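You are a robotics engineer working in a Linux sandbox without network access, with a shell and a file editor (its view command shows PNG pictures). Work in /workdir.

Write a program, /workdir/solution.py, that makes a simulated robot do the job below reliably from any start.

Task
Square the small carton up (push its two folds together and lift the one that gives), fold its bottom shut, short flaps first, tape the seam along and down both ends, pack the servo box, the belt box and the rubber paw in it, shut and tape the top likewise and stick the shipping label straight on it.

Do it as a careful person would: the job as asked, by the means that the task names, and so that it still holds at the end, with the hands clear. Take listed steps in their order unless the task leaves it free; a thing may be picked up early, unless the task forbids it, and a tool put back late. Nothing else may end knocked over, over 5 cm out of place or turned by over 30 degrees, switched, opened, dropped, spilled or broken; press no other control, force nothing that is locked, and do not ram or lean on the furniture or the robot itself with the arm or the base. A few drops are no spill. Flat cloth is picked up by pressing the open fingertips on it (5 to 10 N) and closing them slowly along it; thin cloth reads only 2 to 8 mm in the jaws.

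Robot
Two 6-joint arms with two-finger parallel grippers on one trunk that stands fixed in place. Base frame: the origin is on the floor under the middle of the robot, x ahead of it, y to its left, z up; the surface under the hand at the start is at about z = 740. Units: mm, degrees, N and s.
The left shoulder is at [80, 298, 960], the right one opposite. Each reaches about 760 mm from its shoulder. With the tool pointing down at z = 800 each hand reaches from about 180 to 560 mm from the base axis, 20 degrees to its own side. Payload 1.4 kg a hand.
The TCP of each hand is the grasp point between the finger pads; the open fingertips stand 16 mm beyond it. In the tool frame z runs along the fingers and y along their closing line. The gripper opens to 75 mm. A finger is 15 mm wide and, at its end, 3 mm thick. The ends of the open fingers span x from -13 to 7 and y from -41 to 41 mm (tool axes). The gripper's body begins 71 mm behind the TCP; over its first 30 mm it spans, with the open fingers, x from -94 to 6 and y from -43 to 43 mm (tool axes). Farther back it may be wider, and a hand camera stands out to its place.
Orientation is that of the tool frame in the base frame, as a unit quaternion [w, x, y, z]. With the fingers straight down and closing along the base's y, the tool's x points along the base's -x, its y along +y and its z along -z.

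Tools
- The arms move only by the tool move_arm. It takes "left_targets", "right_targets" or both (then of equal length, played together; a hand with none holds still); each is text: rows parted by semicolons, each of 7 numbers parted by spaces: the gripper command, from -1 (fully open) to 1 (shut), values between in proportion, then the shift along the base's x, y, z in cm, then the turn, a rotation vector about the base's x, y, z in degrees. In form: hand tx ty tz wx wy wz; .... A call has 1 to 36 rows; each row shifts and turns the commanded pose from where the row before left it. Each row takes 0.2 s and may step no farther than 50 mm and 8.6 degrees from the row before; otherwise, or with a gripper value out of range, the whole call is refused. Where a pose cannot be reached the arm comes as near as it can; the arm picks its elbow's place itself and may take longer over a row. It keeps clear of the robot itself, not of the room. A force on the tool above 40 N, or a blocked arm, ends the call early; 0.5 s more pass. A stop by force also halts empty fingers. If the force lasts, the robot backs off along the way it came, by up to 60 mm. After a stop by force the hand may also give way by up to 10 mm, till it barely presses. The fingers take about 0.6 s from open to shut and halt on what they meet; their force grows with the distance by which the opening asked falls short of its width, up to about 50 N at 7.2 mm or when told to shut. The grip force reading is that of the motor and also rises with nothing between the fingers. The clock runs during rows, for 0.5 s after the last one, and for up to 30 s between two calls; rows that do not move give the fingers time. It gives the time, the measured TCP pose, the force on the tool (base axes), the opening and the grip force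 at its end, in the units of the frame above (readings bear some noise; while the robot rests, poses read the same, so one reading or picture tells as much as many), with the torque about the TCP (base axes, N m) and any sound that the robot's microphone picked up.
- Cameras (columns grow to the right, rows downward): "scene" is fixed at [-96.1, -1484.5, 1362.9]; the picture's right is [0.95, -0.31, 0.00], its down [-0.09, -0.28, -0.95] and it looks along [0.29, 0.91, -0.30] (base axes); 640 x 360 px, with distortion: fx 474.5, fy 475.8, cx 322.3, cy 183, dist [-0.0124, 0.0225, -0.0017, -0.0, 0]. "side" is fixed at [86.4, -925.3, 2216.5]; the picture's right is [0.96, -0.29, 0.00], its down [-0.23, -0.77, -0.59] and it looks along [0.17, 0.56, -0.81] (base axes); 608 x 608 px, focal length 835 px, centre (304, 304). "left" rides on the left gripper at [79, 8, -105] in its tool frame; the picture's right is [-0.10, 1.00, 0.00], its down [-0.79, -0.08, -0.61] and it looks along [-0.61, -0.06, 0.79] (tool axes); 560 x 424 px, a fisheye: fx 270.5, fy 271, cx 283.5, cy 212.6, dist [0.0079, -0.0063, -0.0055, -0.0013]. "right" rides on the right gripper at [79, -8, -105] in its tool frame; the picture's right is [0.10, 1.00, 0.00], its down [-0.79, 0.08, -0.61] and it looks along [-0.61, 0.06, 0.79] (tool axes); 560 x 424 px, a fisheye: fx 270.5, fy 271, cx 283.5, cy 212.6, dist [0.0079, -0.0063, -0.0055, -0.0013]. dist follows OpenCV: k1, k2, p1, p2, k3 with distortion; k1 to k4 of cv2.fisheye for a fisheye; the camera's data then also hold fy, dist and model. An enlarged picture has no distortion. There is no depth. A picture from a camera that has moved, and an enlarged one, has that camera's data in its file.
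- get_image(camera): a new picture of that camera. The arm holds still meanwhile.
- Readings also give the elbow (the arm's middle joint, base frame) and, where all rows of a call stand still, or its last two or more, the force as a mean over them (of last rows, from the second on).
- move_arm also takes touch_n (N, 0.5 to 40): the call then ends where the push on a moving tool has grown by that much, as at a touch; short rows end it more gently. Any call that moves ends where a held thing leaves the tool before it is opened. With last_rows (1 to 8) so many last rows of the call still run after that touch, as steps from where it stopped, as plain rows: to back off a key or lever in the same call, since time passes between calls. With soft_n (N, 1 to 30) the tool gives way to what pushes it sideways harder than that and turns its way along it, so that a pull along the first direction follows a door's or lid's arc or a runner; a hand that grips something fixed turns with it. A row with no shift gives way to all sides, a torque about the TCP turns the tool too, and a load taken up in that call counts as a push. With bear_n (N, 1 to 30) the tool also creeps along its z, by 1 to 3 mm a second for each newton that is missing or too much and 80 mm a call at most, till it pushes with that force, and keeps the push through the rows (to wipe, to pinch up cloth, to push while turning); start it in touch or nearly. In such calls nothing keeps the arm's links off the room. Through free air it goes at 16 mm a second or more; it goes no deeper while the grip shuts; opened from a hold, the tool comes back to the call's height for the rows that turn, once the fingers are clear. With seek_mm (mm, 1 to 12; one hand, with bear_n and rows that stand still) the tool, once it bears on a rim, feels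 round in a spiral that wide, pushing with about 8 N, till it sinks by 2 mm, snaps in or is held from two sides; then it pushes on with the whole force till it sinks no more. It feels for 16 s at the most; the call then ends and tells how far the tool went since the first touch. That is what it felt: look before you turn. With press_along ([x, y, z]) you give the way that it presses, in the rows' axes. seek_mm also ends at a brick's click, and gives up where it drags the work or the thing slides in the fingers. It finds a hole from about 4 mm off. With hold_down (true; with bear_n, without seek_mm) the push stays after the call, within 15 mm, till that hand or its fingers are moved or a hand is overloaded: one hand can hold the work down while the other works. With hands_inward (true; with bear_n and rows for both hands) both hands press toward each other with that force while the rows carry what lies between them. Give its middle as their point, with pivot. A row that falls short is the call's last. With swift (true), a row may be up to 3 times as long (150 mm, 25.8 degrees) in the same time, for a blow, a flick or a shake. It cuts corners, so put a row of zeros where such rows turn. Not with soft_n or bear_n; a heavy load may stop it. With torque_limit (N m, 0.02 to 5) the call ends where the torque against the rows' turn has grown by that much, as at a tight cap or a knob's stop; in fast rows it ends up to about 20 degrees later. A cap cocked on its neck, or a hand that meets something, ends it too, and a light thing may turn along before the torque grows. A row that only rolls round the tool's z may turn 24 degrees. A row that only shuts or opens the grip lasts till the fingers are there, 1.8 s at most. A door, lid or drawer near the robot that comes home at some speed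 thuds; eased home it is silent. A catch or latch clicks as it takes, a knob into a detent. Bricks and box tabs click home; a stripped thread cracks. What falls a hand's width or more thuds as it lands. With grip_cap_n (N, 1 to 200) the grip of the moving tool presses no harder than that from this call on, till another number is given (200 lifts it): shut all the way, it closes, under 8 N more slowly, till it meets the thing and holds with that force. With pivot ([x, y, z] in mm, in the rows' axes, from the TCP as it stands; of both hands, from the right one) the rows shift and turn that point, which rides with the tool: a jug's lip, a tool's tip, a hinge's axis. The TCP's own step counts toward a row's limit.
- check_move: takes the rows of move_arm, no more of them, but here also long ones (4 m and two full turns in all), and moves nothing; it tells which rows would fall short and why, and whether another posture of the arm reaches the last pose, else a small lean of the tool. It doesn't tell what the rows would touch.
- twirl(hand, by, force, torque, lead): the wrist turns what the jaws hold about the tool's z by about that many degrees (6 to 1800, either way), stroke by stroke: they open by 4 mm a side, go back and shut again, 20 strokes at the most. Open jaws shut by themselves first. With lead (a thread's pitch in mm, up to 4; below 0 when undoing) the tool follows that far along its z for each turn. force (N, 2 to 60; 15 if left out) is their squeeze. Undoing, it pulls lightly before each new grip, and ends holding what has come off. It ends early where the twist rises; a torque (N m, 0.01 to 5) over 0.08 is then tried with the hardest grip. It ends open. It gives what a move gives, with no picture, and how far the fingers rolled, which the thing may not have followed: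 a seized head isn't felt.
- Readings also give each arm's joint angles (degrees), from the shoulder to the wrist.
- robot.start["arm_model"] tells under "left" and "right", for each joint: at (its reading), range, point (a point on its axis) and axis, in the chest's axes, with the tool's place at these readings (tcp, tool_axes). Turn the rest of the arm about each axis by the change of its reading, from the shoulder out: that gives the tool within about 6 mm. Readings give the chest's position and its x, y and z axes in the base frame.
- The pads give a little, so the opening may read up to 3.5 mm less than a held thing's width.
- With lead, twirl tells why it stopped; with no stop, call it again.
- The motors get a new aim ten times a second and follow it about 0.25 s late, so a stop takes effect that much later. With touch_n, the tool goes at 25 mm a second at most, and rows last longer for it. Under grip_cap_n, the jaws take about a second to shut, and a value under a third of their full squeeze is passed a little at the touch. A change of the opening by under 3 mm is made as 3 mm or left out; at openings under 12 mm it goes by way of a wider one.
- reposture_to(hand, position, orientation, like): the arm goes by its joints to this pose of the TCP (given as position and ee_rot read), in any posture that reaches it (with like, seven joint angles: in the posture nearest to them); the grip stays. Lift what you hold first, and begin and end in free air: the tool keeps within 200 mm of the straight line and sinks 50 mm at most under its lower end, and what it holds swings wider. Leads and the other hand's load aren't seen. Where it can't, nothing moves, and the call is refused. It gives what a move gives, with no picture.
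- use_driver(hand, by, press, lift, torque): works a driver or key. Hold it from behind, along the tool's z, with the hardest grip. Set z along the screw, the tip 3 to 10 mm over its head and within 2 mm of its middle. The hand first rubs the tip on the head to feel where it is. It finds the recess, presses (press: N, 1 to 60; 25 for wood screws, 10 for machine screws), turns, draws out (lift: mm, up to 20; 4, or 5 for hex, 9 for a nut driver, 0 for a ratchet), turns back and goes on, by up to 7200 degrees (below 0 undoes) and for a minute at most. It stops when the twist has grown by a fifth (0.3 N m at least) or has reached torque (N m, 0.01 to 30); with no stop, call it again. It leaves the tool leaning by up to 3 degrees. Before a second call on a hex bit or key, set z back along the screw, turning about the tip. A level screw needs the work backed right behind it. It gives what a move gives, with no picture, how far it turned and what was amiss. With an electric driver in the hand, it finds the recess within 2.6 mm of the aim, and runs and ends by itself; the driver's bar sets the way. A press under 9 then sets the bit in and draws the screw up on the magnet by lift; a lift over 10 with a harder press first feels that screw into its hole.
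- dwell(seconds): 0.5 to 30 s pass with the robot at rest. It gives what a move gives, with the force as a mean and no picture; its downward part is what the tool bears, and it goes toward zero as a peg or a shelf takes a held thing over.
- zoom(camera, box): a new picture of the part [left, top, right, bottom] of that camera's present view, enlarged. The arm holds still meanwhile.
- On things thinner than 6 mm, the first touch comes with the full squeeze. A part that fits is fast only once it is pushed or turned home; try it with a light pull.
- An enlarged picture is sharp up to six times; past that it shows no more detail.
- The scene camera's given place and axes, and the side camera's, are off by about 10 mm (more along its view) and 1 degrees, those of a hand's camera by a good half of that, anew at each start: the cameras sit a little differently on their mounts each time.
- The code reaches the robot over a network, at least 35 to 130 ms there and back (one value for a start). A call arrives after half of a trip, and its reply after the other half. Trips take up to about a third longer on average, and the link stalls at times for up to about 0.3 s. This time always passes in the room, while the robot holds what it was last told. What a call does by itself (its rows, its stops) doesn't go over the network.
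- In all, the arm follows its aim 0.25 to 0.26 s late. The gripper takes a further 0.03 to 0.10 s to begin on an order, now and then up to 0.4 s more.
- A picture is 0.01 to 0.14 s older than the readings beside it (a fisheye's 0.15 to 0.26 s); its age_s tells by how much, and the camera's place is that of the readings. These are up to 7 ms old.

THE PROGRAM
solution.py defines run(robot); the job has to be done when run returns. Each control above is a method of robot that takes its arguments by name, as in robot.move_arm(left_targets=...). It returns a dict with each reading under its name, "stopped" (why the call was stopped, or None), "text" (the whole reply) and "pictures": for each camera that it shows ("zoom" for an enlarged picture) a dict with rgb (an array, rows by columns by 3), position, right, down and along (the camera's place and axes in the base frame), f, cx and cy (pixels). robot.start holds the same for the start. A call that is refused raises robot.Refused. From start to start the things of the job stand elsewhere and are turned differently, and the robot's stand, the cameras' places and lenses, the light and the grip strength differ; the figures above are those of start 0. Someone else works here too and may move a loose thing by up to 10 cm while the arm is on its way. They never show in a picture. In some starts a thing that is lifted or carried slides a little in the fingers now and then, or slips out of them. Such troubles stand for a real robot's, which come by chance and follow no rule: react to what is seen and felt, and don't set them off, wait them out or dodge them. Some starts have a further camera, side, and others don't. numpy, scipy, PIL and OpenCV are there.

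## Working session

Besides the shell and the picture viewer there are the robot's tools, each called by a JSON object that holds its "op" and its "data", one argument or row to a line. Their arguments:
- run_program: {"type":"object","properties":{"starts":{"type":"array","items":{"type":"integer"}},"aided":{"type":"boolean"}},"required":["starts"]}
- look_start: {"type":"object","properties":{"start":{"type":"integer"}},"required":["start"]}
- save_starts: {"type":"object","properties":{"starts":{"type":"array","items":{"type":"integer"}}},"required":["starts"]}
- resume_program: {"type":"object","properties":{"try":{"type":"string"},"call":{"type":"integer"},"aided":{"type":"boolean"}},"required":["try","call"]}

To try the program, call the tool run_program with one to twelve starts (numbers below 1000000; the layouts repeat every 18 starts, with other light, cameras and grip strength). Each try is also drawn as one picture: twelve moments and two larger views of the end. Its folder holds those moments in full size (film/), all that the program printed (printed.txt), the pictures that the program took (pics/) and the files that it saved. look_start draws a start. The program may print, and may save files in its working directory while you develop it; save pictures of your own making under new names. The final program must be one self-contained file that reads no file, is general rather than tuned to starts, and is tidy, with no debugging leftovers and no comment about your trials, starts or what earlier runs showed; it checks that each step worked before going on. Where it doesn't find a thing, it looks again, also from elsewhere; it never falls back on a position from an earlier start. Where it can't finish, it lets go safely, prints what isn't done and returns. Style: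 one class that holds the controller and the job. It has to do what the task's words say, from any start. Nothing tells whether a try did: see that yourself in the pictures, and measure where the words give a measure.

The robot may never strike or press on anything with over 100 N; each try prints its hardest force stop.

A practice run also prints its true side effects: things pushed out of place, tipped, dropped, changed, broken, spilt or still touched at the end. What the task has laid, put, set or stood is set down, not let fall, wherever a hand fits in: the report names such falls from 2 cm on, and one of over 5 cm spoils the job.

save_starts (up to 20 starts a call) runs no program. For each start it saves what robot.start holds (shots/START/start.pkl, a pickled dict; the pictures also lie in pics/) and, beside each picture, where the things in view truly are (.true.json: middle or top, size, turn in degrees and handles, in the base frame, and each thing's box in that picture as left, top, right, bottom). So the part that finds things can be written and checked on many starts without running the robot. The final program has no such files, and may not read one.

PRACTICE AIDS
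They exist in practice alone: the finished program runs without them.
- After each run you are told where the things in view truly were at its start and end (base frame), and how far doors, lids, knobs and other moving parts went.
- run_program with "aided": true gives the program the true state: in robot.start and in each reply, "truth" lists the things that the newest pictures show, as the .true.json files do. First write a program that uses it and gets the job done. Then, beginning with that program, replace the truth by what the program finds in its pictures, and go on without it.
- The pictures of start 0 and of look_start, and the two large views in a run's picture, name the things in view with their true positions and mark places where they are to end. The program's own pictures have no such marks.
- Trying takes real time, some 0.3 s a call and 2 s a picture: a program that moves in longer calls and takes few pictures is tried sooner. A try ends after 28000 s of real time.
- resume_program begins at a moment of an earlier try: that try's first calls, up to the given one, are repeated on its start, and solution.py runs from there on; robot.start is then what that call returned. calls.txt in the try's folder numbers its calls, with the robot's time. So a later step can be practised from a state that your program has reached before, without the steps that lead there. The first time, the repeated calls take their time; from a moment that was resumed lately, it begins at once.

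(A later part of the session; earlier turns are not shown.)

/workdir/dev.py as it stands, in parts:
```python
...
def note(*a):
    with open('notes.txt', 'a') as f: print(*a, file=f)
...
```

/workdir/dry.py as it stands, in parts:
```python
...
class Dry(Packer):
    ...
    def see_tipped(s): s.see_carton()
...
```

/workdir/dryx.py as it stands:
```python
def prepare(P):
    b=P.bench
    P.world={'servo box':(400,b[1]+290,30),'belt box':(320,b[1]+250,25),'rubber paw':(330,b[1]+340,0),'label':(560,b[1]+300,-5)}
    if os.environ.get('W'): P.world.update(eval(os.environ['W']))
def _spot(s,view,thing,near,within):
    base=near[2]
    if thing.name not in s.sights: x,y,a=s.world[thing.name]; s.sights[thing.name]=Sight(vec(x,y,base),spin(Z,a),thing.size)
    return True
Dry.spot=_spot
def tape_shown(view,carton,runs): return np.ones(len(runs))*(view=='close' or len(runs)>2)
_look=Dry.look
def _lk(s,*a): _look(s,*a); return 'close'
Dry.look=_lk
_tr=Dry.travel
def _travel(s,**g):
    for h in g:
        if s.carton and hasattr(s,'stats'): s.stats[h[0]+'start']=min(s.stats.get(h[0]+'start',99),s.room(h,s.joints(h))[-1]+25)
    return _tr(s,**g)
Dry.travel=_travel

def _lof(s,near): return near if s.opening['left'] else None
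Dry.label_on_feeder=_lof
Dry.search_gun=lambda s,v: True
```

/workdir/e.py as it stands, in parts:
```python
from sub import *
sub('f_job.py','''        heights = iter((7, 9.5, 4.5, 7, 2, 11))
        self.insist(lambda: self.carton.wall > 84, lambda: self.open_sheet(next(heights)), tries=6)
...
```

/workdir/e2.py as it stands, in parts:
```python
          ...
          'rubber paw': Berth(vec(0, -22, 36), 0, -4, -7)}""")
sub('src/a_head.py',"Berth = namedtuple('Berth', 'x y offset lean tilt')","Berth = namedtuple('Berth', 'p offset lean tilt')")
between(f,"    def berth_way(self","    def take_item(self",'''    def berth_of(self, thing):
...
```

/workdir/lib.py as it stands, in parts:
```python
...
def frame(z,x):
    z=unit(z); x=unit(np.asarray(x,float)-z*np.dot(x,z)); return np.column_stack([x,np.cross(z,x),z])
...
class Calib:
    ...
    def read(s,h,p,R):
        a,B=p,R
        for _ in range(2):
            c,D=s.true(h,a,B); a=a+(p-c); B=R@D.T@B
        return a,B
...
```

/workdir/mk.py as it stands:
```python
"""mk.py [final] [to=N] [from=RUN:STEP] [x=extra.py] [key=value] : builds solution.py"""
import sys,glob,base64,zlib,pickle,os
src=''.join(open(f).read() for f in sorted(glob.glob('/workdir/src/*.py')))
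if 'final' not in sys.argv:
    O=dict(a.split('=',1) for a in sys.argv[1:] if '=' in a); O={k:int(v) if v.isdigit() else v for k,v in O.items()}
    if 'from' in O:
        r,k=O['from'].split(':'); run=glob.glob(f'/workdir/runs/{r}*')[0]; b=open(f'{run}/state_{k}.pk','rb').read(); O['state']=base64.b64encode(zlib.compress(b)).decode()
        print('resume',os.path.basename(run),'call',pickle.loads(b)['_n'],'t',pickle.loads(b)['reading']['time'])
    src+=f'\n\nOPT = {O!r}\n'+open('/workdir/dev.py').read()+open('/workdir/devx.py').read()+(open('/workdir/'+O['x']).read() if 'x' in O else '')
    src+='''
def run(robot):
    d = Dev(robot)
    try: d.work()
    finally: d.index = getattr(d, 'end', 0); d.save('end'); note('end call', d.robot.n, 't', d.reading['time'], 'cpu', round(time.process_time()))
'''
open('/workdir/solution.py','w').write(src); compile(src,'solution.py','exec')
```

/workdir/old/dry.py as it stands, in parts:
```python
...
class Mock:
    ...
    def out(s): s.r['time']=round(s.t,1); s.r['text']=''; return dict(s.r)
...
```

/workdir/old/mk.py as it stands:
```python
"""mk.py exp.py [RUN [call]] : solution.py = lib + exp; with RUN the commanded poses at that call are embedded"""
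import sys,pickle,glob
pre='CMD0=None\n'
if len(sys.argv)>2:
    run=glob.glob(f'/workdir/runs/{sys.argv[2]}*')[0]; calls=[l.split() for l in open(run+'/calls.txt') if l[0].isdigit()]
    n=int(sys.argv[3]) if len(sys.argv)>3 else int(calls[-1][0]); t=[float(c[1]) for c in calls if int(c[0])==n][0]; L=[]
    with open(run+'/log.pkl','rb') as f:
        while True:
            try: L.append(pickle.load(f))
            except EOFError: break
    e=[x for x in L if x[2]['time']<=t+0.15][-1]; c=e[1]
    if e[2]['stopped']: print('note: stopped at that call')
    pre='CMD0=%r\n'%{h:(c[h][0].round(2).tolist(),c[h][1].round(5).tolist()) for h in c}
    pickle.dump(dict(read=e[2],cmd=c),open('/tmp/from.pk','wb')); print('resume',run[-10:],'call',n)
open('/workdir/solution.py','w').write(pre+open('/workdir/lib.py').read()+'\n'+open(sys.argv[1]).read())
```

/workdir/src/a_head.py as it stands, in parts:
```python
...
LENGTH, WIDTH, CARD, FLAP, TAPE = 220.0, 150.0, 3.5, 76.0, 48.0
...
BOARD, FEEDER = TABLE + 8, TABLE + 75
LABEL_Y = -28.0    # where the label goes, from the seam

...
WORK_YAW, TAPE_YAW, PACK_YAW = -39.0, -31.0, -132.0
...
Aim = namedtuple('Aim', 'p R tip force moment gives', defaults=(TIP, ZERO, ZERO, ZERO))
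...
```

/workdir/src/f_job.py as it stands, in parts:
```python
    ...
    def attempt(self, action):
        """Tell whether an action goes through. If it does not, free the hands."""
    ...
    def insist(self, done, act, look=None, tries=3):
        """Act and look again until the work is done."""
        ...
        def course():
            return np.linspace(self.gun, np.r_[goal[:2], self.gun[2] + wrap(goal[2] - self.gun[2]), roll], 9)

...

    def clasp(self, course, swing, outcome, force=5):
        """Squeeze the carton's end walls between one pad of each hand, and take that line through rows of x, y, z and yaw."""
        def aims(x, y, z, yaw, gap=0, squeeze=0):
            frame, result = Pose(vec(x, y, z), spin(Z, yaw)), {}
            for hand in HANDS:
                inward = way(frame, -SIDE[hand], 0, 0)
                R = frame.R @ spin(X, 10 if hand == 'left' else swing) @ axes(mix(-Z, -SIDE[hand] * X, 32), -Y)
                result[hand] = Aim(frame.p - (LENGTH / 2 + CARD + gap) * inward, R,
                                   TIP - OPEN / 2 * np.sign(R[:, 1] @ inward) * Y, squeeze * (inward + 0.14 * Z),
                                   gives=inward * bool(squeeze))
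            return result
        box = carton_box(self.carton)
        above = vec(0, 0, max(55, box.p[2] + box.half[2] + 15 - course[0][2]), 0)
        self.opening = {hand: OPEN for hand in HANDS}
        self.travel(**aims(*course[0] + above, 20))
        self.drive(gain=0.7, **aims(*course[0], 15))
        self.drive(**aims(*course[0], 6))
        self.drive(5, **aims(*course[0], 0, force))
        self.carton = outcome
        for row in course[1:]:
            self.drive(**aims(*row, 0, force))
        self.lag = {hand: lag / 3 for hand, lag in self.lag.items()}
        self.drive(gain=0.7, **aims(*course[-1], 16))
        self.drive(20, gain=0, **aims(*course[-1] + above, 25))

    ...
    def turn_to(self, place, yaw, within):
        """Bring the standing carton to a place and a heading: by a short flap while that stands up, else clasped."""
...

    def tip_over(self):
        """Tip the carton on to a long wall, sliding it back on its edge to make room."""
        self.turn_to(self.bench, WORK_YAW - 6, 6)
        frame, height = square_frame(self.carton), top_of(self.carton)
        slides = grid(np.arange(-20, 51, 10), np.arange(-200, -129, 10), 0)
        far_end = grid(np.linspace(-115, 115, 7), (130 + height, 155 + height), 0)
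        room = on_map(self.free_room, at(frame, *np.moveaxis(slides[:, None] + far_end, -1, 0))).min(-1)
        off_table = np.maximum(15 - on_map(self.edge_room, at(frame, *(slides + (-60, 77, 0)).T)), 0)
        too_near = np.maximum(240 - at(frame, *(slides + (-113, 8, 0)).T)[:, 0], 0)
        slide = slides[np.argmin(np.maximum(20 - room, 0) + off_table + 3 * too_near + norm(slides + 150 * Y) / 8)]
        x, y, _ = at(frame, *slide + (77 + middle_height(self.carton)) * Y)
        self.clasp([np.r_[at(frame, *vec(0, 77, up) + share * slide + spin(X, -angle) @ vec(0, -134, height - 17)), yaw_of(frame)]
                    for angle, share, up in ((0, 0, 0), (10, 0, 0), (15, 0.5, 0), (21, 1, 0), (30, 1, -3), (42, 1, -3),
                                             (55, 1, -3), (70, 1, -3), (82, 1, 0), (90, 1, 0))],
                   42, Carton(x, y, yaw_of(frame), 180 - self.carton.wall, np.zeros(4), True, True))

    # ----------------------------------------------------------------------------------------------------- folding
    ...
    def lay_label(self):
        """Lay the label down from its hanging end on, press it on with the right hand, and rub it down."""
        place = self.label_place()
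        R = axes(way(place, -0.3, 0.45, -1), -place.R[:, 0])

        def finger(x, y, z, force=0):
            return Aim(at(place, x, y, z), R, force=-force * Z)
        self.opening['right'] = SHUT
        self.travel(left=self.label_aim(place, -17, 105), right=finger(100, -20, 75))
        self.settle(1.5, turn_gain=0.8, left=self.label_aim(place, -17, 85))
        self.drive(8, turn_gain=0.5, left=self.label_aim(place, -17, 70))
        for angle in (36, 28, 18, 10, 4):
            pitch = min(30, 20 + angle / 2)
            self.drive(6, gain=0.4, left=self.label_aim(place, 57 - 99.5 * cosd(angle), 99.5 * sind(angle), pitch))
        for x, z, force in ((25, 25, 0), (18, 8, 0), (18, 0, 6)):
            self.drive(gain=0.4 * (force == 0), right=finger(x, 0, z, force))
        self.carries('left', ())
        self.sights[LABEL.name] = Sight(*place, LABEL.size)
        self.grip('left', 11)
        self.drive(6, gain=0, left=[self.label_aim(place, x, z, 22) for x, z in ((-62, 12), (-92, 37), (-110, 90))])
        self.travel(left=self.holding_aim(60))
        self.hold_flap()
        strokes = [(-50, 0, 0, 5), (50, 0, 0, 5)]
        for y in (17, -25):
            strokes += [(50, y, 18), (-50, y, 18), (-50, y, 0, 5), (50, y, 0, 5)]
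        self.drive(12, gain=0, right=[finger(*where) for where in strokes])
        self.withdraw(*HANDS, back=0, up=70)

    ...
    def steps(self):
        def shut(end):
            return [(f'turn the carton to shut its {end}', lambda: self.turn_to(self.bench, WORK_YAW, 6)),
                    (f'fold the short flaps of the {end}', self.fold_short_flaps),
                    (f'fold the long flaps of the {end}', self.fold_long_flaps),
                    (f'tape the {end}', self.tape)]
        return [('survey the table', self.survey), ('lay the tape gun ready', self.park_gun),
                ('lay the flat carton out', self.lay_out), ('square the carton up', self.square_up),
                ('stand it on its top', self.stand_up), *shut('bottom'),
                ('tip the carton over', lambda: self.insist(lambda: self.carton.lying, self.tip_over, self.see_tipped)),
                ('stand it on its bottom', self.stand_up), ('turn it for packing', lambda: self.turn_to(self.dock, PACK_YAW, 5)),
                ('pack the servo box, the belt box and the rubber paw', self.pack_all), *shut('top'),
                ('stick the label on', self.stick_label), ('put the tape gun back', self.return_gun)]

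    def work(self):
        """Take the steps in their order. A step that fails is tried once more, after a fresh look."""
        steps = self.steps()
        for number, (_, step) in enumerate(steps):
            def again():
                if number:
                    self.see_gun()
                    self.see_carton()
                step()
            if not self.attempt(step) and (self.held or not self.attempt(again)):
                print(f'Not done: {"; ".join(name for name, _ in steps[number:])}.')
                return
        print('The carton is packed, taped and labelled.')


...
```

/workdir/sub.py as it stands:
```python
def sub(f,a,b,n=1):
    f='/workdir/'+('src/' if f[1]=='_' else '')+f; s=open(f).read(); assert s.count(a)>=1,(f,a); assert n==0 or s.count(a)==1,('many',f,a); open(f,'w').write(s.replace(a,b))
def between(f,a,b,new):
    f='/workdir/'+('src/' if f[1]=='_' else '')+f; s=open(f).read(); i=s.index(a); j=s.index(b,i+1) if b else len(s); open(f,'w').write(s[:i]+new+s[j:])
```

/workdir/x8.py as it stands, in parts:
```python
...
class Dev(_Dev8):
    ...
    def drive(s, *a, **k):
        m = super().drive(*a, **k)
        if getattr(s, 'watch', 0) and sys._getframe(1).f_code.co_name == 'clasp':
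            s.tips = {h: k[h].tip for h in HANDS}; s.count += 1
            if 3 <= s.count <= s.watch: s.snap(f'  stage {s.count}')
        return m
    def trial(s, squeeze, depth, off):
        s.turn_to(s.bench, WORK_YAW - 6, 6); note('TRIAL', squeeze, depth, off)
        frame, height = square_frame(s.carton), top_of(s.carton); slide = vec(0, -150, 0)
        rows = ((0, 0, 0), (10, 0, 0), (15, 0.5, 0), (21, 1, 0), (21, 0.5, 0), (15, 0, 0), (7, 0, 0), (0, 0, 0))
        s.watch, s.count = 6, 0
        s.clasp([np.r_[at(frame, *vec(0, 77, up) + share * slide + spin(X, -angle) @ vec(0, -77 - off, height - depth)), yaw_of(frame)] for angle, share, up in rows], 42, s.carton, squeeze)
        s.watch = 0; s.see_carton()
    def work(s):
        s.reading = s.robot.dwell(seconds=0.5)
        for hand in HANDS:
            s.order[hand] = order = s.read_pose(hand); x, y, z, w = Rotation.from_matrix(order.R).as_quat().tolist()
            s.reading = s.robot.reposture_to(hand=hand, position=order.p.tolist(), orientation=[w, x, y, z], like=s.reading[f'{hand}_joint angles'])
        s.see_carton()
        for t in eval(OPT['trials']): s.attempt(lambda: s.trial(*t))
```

```bash
cd /workdir && cp old/final_099.py solution.py; cat runs/102*/notes.txt | cut -c1-170; cat runs/102*/printed.txt
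```

```text
466   carton 0.28 guess 432 -102 -27 87 90 90 90 90 fit 429 -110 -44 88 90 90 90 90 true 427 -121 -45 87 99 99 90 90 z 864 2.1s
TRIAL 5 17 57
473   stage 3 mid z 865.5 tip 1 roll 0.8 pads -117 -47 39 | 102 -49 30 |
475   stage 4 mid z 879.0 tip 7 roll 5.6 pads -119 -47 40 | 100 -50 32 |
477   stage 5 mid z 880.5 tip 15 roll -0.3 pads -117 -48 40 | 103 -50 34 |
479   stage 6 mid z 884.0 tip 20 roll 0.5 pads -114 -47 41 | 105 -48 35 |
489   carton 0.12 guess 429 -110 -44 88 90 90 90 90 fit 429 -110 -44 88 90 90 90 90 true 428 -114 -45 87 98 98 90 90 z 895 8.9s
493   carton 0.21 guess 429 -110 -44 88 90 90 90 90 fit 348 -196 -42 87 90 90 90 90 true 428 -114 -45 87 98 98 90 90 z 895 10.1s
509   carton 0.17 guess 430 -115 -44 87 90 90 90 90 fit 347 -181 -41 87 90 90 90 90 true 421 -108 -47 87 98 98 90 90 z 895 9.5s
527   carton 0.18 guess 430 -115 -43 87 90 90 90 90 fit 328 -174 -43 93 90 90 90 90 true 411 -102 -47 87 98 98 90 90 z 895 9.3s
544   carton 0.19 guess 430 -115 -46 93 90 90 90 90 fit 314 -165 -46 94 90 90 90 90 true 403 -93 -49 87 98 98 90 90 z 895 9.1s
544   TROUBLE 3 tries did not do it ['attempt', 'trial', 'turn_to']
562   carton 0.17 guess 430 -115 -47 94 90 90 90 90 fit 302 -141 -44 98 90 90 90 90 true 395 -89 -53 87 98 98 90 90 z 895 9.6s
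579   carton 0.14 guess 430 -115 -49 98 90 90 90 90 fit 430 -115 -49 98 90 90 90 90 true 385 -65 -53 87 98 98 90 90 z 895 8.1s
583   carton 0.21 guess 430 -115 -49 98 90 90 90 90 fit 297 -126 -56 100 90 90 90 90 true 385 -65 -53 87 98 98 90 90 z 895 10.7s
600   carton 0.17 guess 430 -115 -50 100 90 90 90 90 fit 285 -122 -54 97 90 90 90 90 true 386 -59 -56 87 98 98 90 90 z 895 9.9s
600   TROUBLE 3 tries did not do it ['attempt', 'trial', 'turn_to']
618   carton 0.24 guess 430 -115 -49 97 90 90 90 90 fit 304 -71 -48 91 90 90 90 90 true 397 3 -49 87 98 98 90 90 z 895 6.0s
634   carton 0.10 guess 430 -115 -45 91 90 90 90 90 fit 430 -115 -45 91 90 90 90 90 true 383 20 -50 87 98 98 90 90 z 895 7.7s
638   carton 0.18 guess 430 -115 -45 91 90 90 90 90 fit 298 -49 -51 90 90 90 90 90 true 383 20 -50 87 98 98 90 90 z 895 10.8s
654   carton 0.10 guess 430 -115 -45 90 90 90 90 90 fit 430 -115 -45 90 90 90 90 90 true 383 36 -49 87 98 98 90 90 z 895 8.3s
658   carton 0.18 guess 430 -115 -45 90 90 90 90 90 fit 302 -27 -51 93 90 90 90 90 true 383 36 -49 87 98 98 90 90 z 895 8.7s
658   TROUBLE 3 tries did not do it ['attempt', 'trial', 'turn_to']
678   carton 0.10 guess 430 -115 -47 93 90 90 90 90 fit 430 -115 -47 93 90 90 90 90 true 381 56 -47 87 98 98 90 89 z 895 8.7s
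682   carton 0.18 guess 430 -115 -47 93 90 90 90 90 fit 304 -10 -51 94 90 90 90 90 true 381 56 -47 87 98 98 90 89 z 895 9.0s
698   carton 0.14 guess 430 -115 -47 94 90 90 90 90 fit 430 -115 -47 94 90 90 90 90 true 379 76 -45 87 97 98 90 89 z 895 8.5s
702   carton 0.19 guess 430 -115 -47 94 90 90 90 90 fit 303 3 -49 93 90 90 90 90 true 379 76 -45 87 97 98 90 89 z 895 9.2s
718   carton 0.14 guess 430 -115 -46 93 90 90 90 90 fit 430 -115 -46 93 90 90 90 90 true 377 82 -43 87 97 98 90 88 z 895 7.6s
722   carton 0.20 guess 430 -115 -46 93 90 90 90 90 fit 303 5 -48 96 90 90 90 90 true 377 82 -43 87 97 98 90 88 z 895 6.9s
722   TROUBLE 3 tries did not do it ['attempt', 'trial', 'turn_to']
741   carton 0.13 guess 430 -115 -48 96 90 90 90 90 fit 430 -115 -48 96 90 90 90 90 true 376 89 -42 87 97 98 90 88 z 895 8.1s
745   carton 0.19 guess 430 -115 -48 96 90 90 90 90 fit 302 11 -45 95 90 90 90 90 true 376 89 -42 87 97 98 90 88 z 895 7.9s
762   carton 0.12 guess 430 -115 -48 95 90 90 90 90 fit 430 -115 -48 95 90 90 90 90 true 382 68 -48 87 97 98 89 88 z 895 8.5s
766   carton 0.19 guess 430 -115 -48 95 90 90 90 90 fit 301 -1 -52 92 90 90 90 90 true 382 68 -48 87 97 98 89 88 z 895 9.2s
782   carton 0.10 guess 430 -115 -46 92 90 90 90 90 fit 430 -115 -46 92 90 90 90 90 true 381 72 -48 87 97 98 89 87 z 895 9.0s
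786   carton 0.20 guess 430 -115 -46 92 90 90 90 90 fit 300 3 -52 93 90 90 90 90 true 381 72 -48 87 97 98 89 87 z 895 9.3s
786   TROUBLE 3 tries did not do it ['attempt', 'trial', 'turn_to']
end call 788 t 1790.2 cpu 238
Trouble: 3 tries did not do it.
Trouble: 3 tries did not do it.
Trouble: 3 tries did not do it.
Trouble: 3 tries did not do it.
Trouble: 3 tries did not do it.
```

```bash
cd /workdir && python3 - <<'E'
import glob,re
import numpy as np
A=[]
for d in sorted(glob.glob('runs/09[7-8]*')):
    M=open(d+'/moves.txt').read().splitlines()
    rows=[l for l in M if l.split()[1]=='clasp']
    groups=[]
    for l in rows:
        n=int(l.split()[0])
        if groups and n-int(groups[-1][-1].split()[0])<3: groups[-1].append(l)
        else: groups.append([l])
    for g in groups:
        if len(g)!=10: continue
        z=int(re.findall(r'at ([-\d ]+?) miss',g[2])[0].split()[2])
        A.append([z]+[int(x.split()[2]) for l in g[1:4] for x in re.findall(r'miss ([-\d ]+?) lag',l)])
A=np.array(A)
for lo,hi in ((0,850),(850,890),(890,999)):
    B=A[(A[:,0]>=lo)&(A[:,0]<hi)]
    if len(B): print(len(B),B.mean(0).round(1),B.std(0).round(1))
E
sed -n 1,40p dry.py | cut -c1-200; grep -n "def see_tipped" -B22 -A14 src/e_see.py
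```

```text
32 [823.5   3.6   4.7  -4.2   5.3   4.5   8. ] [1.2 1.2 5.  1.1 2.1 1.1 2.8]
16 [ 8.823e+02  1.200e+00 -1.100e+00 -2.400e+00 -8.000e-01  3.200e+00
  7.100e+00] [0.8 1.3 1.  0.8 1.4 1.1 1.2]
32 [896.    5.2   4.2  -2.3   2.7   3.8   5.9] [1.3 1.5 5.6 1.4 2.2 1.4 2.1]
"""dry.py [bench x y] : the whole job on a mock robot with perfect tracking; prints the least gaps per step"""
exec(open('/workdir/off.py').read())
class Mock:
    class Refused(Exception): pass
    def __init__(s): s.start=pickle.load(open('/workdir/shots/0/start.pkl','rb')); s.n=0; s.rows=0
    def move_arm(s,**k):
        s.n+=1; s.rows+=2.5+len(next(v for a,v in k.items() if a.endswith('targets')).split(';')); return {'stopped':None,'text':'','heard':'rip'}
    def dwell(s,seconds): s.rows+=seconds*5; return {}
class Dry(Packer):
    def __init__(s,base=None):
        s.virtual=None; super().__init__(Mock()); s.virtual=dict(s.order); s.stats={}; s.expect=OPEN; s.expect_hand=None; s.trace=[]
    def read_pose(s,h): return super().read_pose(h) if s.virtual is None else s.virtual[h]
    def width(s,h): return s.opening[h] or (s.expect if len(s.load[h]) or s.expect_hand==h else 0)
    def grip(s,h,o,**k):
        s.opening[h]=o; f=sys._getframe(1).f_code.co_name
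        s.expect={'take_gun':22,'carry':2.6,'take_item':41,'take_label':0.4}.get(f,o); s.expect_hand=h; return s.expect
    def check(s):
        S={h:s.spheres(h,inverse(h,s.virtual[h])[0]) for h in HANDS}
        L=s.load; s.load={h:() for h in HANDS}; S0={h:s.spheres(h,inverse(h,s.virtual[h])[0]) for h in HANDS}; s.load=L; S1=S
        g={'arms':(cdist(S['left'][0],S['right'][0])-S['left'][1][:,None]-S['right'][1]).min()}
        S=S1
        for h in HANDS:
            g[h[0]+'beam']=box_gap(TRUNK[0],*S[h]); g[h[0]+'leaf']=box_gap(s.leaflet,*S[h]); g[h[0]+'lim']=inverse(h,s.order[h])[1]
        for k,v in g.items(): s.stats[k]=min(s.stats.get(k,999),v)
    def play(s,paths,*a,**k):
        super().play(paths,*a,**k)
        if sys._getframe(1).f_code.co_name=='follow': s.virtual.update({h:p[-1] for h,p in paths.items()})
    def drive(s,step=12,swing=5,gain=0.5,turn_gain=0.0,**aims):
        aims={h:a if isinstance(a,list) else [a] for h,a in aims.items()}
        for row in zip(*aims.values()):
            s.play({h:[s.command(h,a)[0]] for h,a in zip(aims,row)},step,swing); s.robot.n-=1; s.robot.rows-=2.5
            mine={}
            for h,a in zip(aims,row):
                c=s.order[h]; ideal=s.as_read(h,loaded(h,Pose(a.p-a.R@a.tip,a.R),a.p,a.force,a.moment)) if inverse(h,Pose(a.p-a.R@a.tip,a.R))[1]>-3 else s.as_read(h,Pose(a.p-a.R@a.tip,a.R))
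                lean=rotvec(c.R@ideal.R.T); R=turned(lean)@a.R; mine[h[0]+'lean']=-norm(lean)
                s.virtual[h]=s.as_read(h,Pose(a.p-R@a.tip,R)); s.busy[h]=a.force.any() or len(s.load[h])>0
            old=s.stats; s.stats=mine; s.check(); s.trace.append((sys._getframe(1).f_code.co_name,{h:(a.p.round(),inverse(h,s.order[h])[0].round()) for h,a in zip(aims,row)},s.stats)); s.stats={k:min(
        s.robot.n+=1; s.robot.rows+=2.5
        return {h:ZERO for h in aims}
    def picture(s,h,**k): s.stats['pics']=s.stats.get('pics',0)+1; return None
142-                return views
143-        raise RuntimeError('the carton is not to be seen')
144-
145-    def see_tape(self):
146-        """Look whether tape runs along the seam of the shut carton and down both of its end walls."""
147-        self.carton = self.carton._replace(flaps=np.full(4, 90.0), taped=True)
148-        views = self.see_carton()
149-        if not (self.carton.taped and seam_is_taped(views, self.carton)):
150-            self.carton = self.carton._replace(taped=False)
151-            self.fit_carton(views)
152-        self.sealed = self.carton.taped and self.see_tab('left', (180, 205)) and self.see_tab('right', (-50, -35))
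153-
154-    def see_tab(self, hand, bearings):
155-        """Tell whether the tape runs down the end wall on a hand's side."""
156-        frame, runs = square_frame(self.carton), SIDE[hand] * (LENGTH / 2 + CARD + vec(22, 34))
157-        wall = at(frame, SIDE[hand] * LENGTH / 2, 0, top_of(self.carton) - 20)
158-        for bearing in bearings:
159-            view = self.look(hand, wall, yaw_of(frame) + bearing, 40, 260)
160-            if any(tape_shown(view, carton, runs).all() for carton in (self.carton, self.fit_parts([view], self.carton)[0])):
161-                return True
162-        return False
163-
164:    def see_tipped(self):
165-        """Look at the carton that was to be tipped over. If it still stands, the tape along its top gives it away."""
166-        standing, views = self.last_seen, self.see_carton()
167-        if self.carton.lying:
168-            standing = self.fit_parts(views, self.search_carton(views, self.colours(views, looks_brown), standing, 60))[0]
169-            if seam_is_taped(views, standing):
170-                self.carton = self.last_seen = standing
171-
172-    def spot(self, view, thing, near, within):
173-        """Note where a view shows a thing that lies near a point and at its height, and tell whether it does."""
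174-        length, width, height = thing.size
175-        best, base = 1.2, near[2]
176-        for size in [thing.size] + [(length, height, width)] * (thing.corners is block_corners and height > 0):
177-            fits = blobs_like(view, thing, size, base, view.tint - self.wood[view.hand])
178-            quality = np.maximum(1 - fits[:, 3] / 3.5, 0) * (norm(fits[:, :2] - near[:2]) < within)
```

```bash
cd /workdir && python3 - <<'E'
from sub import *
sub('f_job.py','''    def clasp(self, course, swing, outcome, force=5):
        """Squeeze the carton's end walls between one pad of each hand, and take that line through rows of x, y, z and yaw."""
        def aims(x, y, z, yaw, gap=0, squeeze=0):''','''    def clasp(self, course, swing, outcome, force=5, creep=0):
        """Squeeze the carton's end walls between one pad of each hand, and take that line through rows of x, y, z and yaw.

        The left pad, which rises as it takes up the force, starts lower by `creep`.
        """
        def aims(x, y, z, yaw, gap=0, squeeze=0, low=0):''')
sub('f_job.py',"Aim(frame.p - (LENGTH / 2 + CARD + gap) * inward, R,","Aim(frame.p - (LENGTH / 2 + CARD + gap) * inward - (hand == 'left') * low * Z, R,")
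sub('f_job.py','''        self.drive(gain=0.7, **aims(*course[0], 15))
        self.drive(**aims(*course[0], 6))
        self.drive(5, **aims(*course[0], 0, force))''','''        self.drive(gain=0.7, **aims(*course[0], 15, 0, creep))
        self.drive(**aims(*course[0], 6, 0, creep))
        self.drive(5, **aims(*course[0], 0, force, creep))''')
sub('f_job.py','''    def tip_over(self):
''','''    def tip_over(self, force):
''')
sub('f_job.py','''np.zeros(4), True, True))
''','''np.zeros(4), True, True), force, 6)

    def lay_down(self):
        """Tip the carton over, with a firmer clasp each time that it has slipped out."""
        forces = iter((5, 6, 7))
        self.insist(lambda: self.carton.lying, lambda: self.tip_over(next(forces)), self.see_tipped)
''')
sub('f_job.py',"('tip the carton over', lambda: self.insist(lambda: self.carton.lying, self.tip_over, self.see_tipped)),","('tip the carton over', self.lay_down),")
sub('f_job.py',"for y in (17, -25):","for y in (15, -25):")
sub('a_head.py',"LABEL_Y = -28.0","LABEL_Y = -24.0")
E
diff <(cat old/src_098/*.py) <(cat src/*.py); python3 dry.py 425 -70 2>&1 | cut -c1-200 | tail -22
cat > x9.py <<'E'
exec(OPT['x8']) if 0 else None
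E
python3 - <<'E'
s=open('/workdir/x8.py').read()
a=s.index('    def trial'); b=s.index('    def work')
s=s[:a]+s[b:]
s=s.replace("        for t in eval(OPT['trials']): s.attempt(lambda: s.trial(*t))\n","        s.turn_to(s.bench, WORK_YAW - 6, 6); s.watch, s.count = 12, 0; s.attempt(lambda: s.tip_over(OPT['force'])); s.watch = 0; s.see_tipped(); note('lying', s.carton.lying)\n")
open('/workdir/x9.py','w').write(s)
E
python3 mk.py from=100_start146:9 x=x9.py force=7
```

```text
60c60
< LABEL_Y = -28.0    # where the label goes, from the seam
---
> LABEL_Y = -24.0    # where the label goes, from the seam
1642,1644c1642,1647
<     def clasp(self, course, swing, outcome):
<         """Squeeze the carton's end walls between one pad of each hand, and take that line through rows of x, y, z and yaw."""
<         def aims(x, y, z, yaw, gap=0, squeeze=0):
---
>     def clasp(self, course, swing, outcome, force=5, creep=0):
>         """Squeeze the carton's end walls between one pad of each hand, and take that line through rows of x, y, z and yaw.
> 
>         The left pad, which rises as it takes up the force, starts lower by `creep`.
>         """
>         def aims(x, y, z, yaw, gap=0, squeeze=0, low=0):
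1649c1652
<                 result[hand] = Aim(frame.p - (LENGTH / 2 + CARD + gap) * inward, R,
---
>                 result[hand] = Aim(frame.p - (LENGTH / 2 + CARD + gap) * inward - (hand == 'left') * low * Z, R,
1657,1659c1660,1662
<         self.drive(gain=0.7, **aims(*course[0], 15))
<         self.drive(**aims(*course[0], 6))
<         self.drive(5, **aims(*course[0], 0, 5))
---
>         self.drive(gain=0.7, **aims(*course[0], 15, 0, creep))
>         self.drive(**aims(*course[0], 6, 0, creep))
>         self.drive(5, **aims(*course[0], 0, force, creep))
1662c1665
<             self.drive(**aims(*row, 0, 5))
---
>             self.drive(**aims(*row, 0, force))
1725c1728
<     def tip_over(self):
---
>     def tip_over(self, force):
1739c1742,1747
<                    42, Carton(x, y, yaw_of(frame), 180 - self.carton.wall, np.zeros(4), True, True))
---
>                    42, Carton(x, y, yaw_of(frame), 180 - self.carton.wall, np.zeros(4), True, True), force, 6)
> 
>     def lay_down(self):
>         """Tip the carton over, with a firmer clasp each time that it has slipped out."""
>         forces = iter((5, 6, 7))
>         self.insist(lambda: self.carton.lying, lambda: self.tip_over(next(forces)), self.see_tipped)
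2091c2099
<         for y in (17, -25):
---
>         for y in (15, -25):
2128c2136
<                 ('tip the carton over', lambda: self.insist(lambda: self.carton.lying, self.tip_over, self.see_tipped)),
---
>                 ('tip the carton over', self.lay_down),
1 lay the tape gun ready 9 calls 22 s 2 pics 
2 lay the flat carton out 8 calls 28 s 2 pics 
3 square the carton up 18 calls 45 s 3 pics 
4 stand it on its top 22 calls 51 s 4 pics rlean -4
5 turn the carton to shut its bottom 8 calls 21 s 2 pics rlean -4
6 fold the short flaps of the bottom 62 calls 131 s 6 pics rlean -14
7 fold the long flaps of the bottom 33 calls 66 s 4 pics 
8 tape the bottom 69 calls 145 s 8 pics 
9 tip the carton over 33 calls 66 s 4 pics rlean -6
10 stand it on its bottom 8 calls 23 s 2 pics 
11 turn it for packing 8 calls 16 s 2 pics 
12 pack the servo box, the belt box and the rubber paw 56 calls 135 s 16 pics llean -6
13 turn the carton to shut its top 8 calls 18 s 2 pics 
14 fold the short flaps of the top 61 calls 130 s 6 pics rlean -4
15 fold the long flaps of the top 32 calls 63 s 4 pics 
16 tape the top 69 calls 146 s 8 pics 
17 stick the label on 46 calls 122 s 6 pics arms 3
18 put the tape gun back 9 calls 24 s 2 pics 
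[425. -70.] 4:rlean -4 | 5:rlean -4 | 6:rlean -14 | 9:rlean -6 | 12:llean -6 | 14:rlean -4 | 17:arms 3
resume 100_start146 call 459 t 969.9
```

{"op": "resume_program", "data": {
  "try": "099_start146",
  "call": 436,
  "aided": true
}}

```text
start 146: the program ran to its end; ended at 1019 s after 39 calls; force stops 0; side effects: none; picture: runs/103_start146/film.png
truly, at the start (base frame, mm): small carton middle [511.0, -93.0, 742.0], turned -179.0 degrees; servo box middle [440.0, 171.0, 764.0], turned 150.0 degrees; small carton inside top [510.0, -51.0, 818.0], turned -179.0 degrees; belt box middle [352.0, 130.0, 761.0], turned 145.0 degrees; rubber paw middle [352.0, 225.0, 764.0], turned -33.0 degrees; shipping label middle [552.0, 205.0, 815.0], turned -90.0 degrees; small carton back wall middle [361.0, -97.0, 751.0], turned to 178.0 degrees (shut 90.0, open 0.0); small carton back bottom flap middle [359.0, -11.0, 751.0], turned to 0.0 degrees (shut 90.0, open 0.0); small carton right bottom flap middle [324.0, -15.0, 744.0], turned to -0.0 degrees (shut 90.0, open 0.0); small carton back top flap middle [363.0, -183.0, 751.0], turned to 0.0 degrees (shut 90.0, open 0.0); small carton right top flap middle [328.0, -180.0, 744.0], turned to -0.0 degrees (shut 90.0, open 0.0); small carton front bottom flap middle [509.0, -7.0, 742.0], turned to 0.0 degrees (shut 90.0, open 0.0); small carton left wall middle [546.0, -92.0, 748.0], turned to 2.0 degrees (shut 90.0, open 0.0); small carton front top flap middle [513.0, -179.0, 742.0], turned to 0.0 degrees (shut 90.0, open 0.0); small carton left bottom flap middle [544.0, -10.0, 748.0], turned to 0.0 degrees (shut 90.0, open 0.0); order board middle [376.0, 167.0, 744.0], turned 147.0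 degrees
truly, at the end (base frame, mm): small carton middle [459.0, -89.0, 895.0], turned -48.0 degrees; servo box middle [440.0, 171.0, 764.0], turned 150.0 degrees; small carton inside top [490.0, -61.0, 819.0], turned -48.0 degrees; belt box middle [352.0, 130.0, 761.0], turned 145.0 degrees; rubber paw middle [352.0, 225.0, 764.0], turned -33.0 degrees; shipping label middle [552.0, 205.0, 815.0], turned -90.0 degrees; small carton front top flap middle [395.0, -147.0, 895.0], turned to 0.3 degrees (shut 90.0, open 0.0); small carton left wall middle [386.0, -9.0, 818.0], turned to 87.4 degrees (shut 90.0, open 0.0); small carton left bottom flap middle [440.0, -11.0, 820.0], turned to 98.0 degrees (shut 90.0, open 0.0); small carton front bottom flap middle [494.0, -57.0, 857.0], turned to 90.4 degrees (shut 90.0, open 0.0); small carton left top flap middle [325.0, -64.0, 818.0], turned to 0.0 degrees (shut 90.0, open 0.0); small carton right top flap middle [475.0, -230.0, 819.0], turned to -0.0 degrees (shut 90.0, open 0.0); small carton back bottom flap middle [499.0, -62.0, 780.0], turned to 90.3 degrees (shut 90.0, open 0.0); small carton right wall middle [536.0, -175.0, 818.0], turned to 87.4 degrees (shut 90.0, open 0.0); small carton right bottom flap middle [539.0, -121.0, 817.0], turned to 98.3 degrees (shut 90.0, open 0.0); order board middle [376.0, 167.0, 744.0], turned 147.0 degrees
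truly, parts that move: small carton back wall turns from 90 (shut) to 0 (open) degrees: 178 at the start, 92.6 to 178 on the way, 92.6 at the end; small carton back bottom flap turns from 90 (shut) to 0 (open) degrees: 0 at the start, 0 to 90.5 on the way, 90.3 at the end; small carton right bottom flap turns from 90 (shut) to 0 (open) degrees: -0 at the start, -0 to 99.2 on the way, 98.3 at the end; small carton back top flap turns from 90 (shut) to 0 (open) degrees: 0 at the start, 0 to 1 on the way, 1 at the end; small carton right top flap turns from 90 (shut) to 0 (open) degrees: -0 at the start, -0 to -0 on the way, -0 at the end; small carton front bottom flap turns from 90 (shut) to 0 (open) degrees: 0 at the start, 0 to 90.5 on the way, 90.4 at the end; small carton left wall turns from 90 (shut) to 0 (open) degrees: 2 at the start, 2 to 87.4 on the way, 87.4 at the end; small carton front top flap turns from 90 (shut) to 0 (open) degrees: 0 at the start, 0 to 0.3 on the way, 0.3 at the end
```

```bash
cd /workdir && cp old/final_099.py solution.py; cat runs/103*/notes.txt | cut -c1-170; cat runs/103*/printed.txt
```

```text
466   carton 0.26 guess 432 -102 -27 87 90 90 90 90 fit 429 -110 -44 88 90 90 90 90 true 427 -121 -45 87 99 99 90 90 z 864 2.1s
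473   stage 3 mid z 866.0 tip 1 roll 1.0 pads -117 -47 34 | 101 -49 29 |
475   stage 4 mid z 880.0 tip 8 roll 4.6 pads -118 -47 35 | 100 -50 32 |
477   stage 5 mid z 883.0 tip 15 roll -1.5 pads -116 -47 36 | 102 -49 34 |
479   stage 6 mid z 884.5 tip 22 roll -0.3 pads -113 -47 38 | 105 -47 35 |
481   stage 7 mid z 888.0 tip 29 roll 1.5 pads -114 -47 38 | 104 -47 37 |
483   stage 8 mid z 884.5 tip 43 roll 0.8 pads -116 -47 38 | 102 -48 39 |
485   stage 9 mid z 875.5 tip 54 roll 0.8 pads -117 -48 38 | 101 -49 41 |
487   stage 10 mid z 859.0 tip 69 roll -1.5 pads -120 -49 37 | 99 -52 43 |
489   stage 11 mid z 841.0 tip 79 roll -2.0 pads -121 -50 38 | 97 -53 46 |
491   stage 12 mid z 821.0 tip 88 roll -0.5 pads -122 -52 36 | 95 -55 47 |
498   carton 0.29 guess 458 -81 -45 92 0 0 0 0 fit 461 -79 -46 93 -1 1 -3 4 true 461 -92 -48 93 0 -0 1 0 z 895 1.9s
lying True
end call 498 t 1018.8 cpu 10
```

```bash
cd /workdir && sed -n 41,80p dry.py | cut -c1-220; python3 dry.py 425 -70 17 2>&1 | grep -i "lay_label\|hold_flap" | cut -c1-230 | tail -22
```

```text
    def fit_carton(s,*a,**k): return 1
    def fit_gun(s,*a,**k): return True
    def fit_parts(s,v,c,*a,**k): return c,1
    def gun_in_hand(s,h): return h
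    def see_tipped(s): s.see_carton()
    def insist(s,done,act,look=None,tries=3):
        for _ in range(tries):
            if done(): return
            act(); (look or s.see_carton)()
        assert done()
exec(open('/workdir/dryx.py').read())
def setup(bench,near=None,leaf=None,gun=(450,-450,0,0)):
    P=Dry(); near=near or bench[0]-170; leaf=leaf or near+385; cells=stack(MAP_X[:,None],MAP_Y,TABLE)
    P.edge_room=np.minimum(cells[...,0]-near,cells[...,1]+650).astype(np.float32); P.free_room=np.minimum(leaf-cells[...,0],bench[1]+190-cells[...,1]).astype(np.float32)
    R=axes(mix(-X,Z,36),Y); P.leaflet=Box(vec(leaf,bench[1],TABLE)+R@vec(0,np.sign(R[2,1])*130,-50),R,vec(280,230,50)); P.bench=vec(*bench); P.dock=P.bench+(-45,22); P.gun=vec(*gun); P.floor=TABLE+90
    P.carton=FLAT._replace(x=near+200,y=bench[1]-60,yaw=-110); P.opening={h:SHUT for h in HANDS}; P.travel(left=HOME,right=HOME); prepare(P); return P
def flag(st): return ' '.join(f'{k} {v:.0f}' for k,v in st.items() if v<{'arms':5,'beam':12,'leaf':20,'lean':-1.5,'lim':-1,'start':8}.get(k if k=='arms' else k[1:],-99))
def go(P,verbose=True,show=()):
    bad=[]
    for i,(name,step) in enumerate(P.steps()):
        if i==0: continue
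        P.stats={}; P.trace=[]; n,r=P.robot.n,P.robot.rows
        try: step()
        except RuntimeError as e:
            tb=[f.name for f in traceback.extract_tb(e.__traceback__)][-4:]; bad.append(f'{i} FAIL {e} {tb}'); break
        w=flag(P.stats)
        if w: bad.append(f'{i}:{w}')
        if verbose: print(i,name,P.robot.n-n,'calls',round((P.robot.rows-r)/5),'s',P.stats.get('pics',0),'pics',w)
        if i in show:
            for k,(f,a,st) in enumerate(P.trace):
                if flag(st): print('  ',i,k,f,*[f"{h[0]} {p.astype(int)} q{q.astype(int)}" for h,(p,q) in a.items() if h[0] in [w[0] for w in flag(st).split()] or 'arms' in flag(st)],flag(st))
        if show and i>=max(show): break
    print(P.bench,' | '.join(bad))
if __name__=='__main__':
    if len(sys.argv)>1 and sys.argv[1]=='all':
        for b in eval(sys.argv[2]):
            if len(b)>2: TAPE_YAW=b[2]; print(b[2],end=' ')
            go(setup(b[:2]),False)
    else: go(setup(tuple(map(float,sys.argv[1:3])) or (415,-70)),len(sys.argv)<4,list(map(int,sys.argv[3:])))
   17 25 lay_label r [ 421 -100  841] q[ 13  31 104  35  67  57] arms 3
```

```bash
cd /workdir && python3 mk.py final && cp solution.py old/final_104.py && rm -rf old/src_104 && cp -r src old/src_104 && awk 'length>130' solution.py | head; python3 -m pyflakes solution.py 2>&1 | head; grep -n "open(\|truth\|pickle" solution.py | head
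```

```text
python3.13: No module named pyflakes
```

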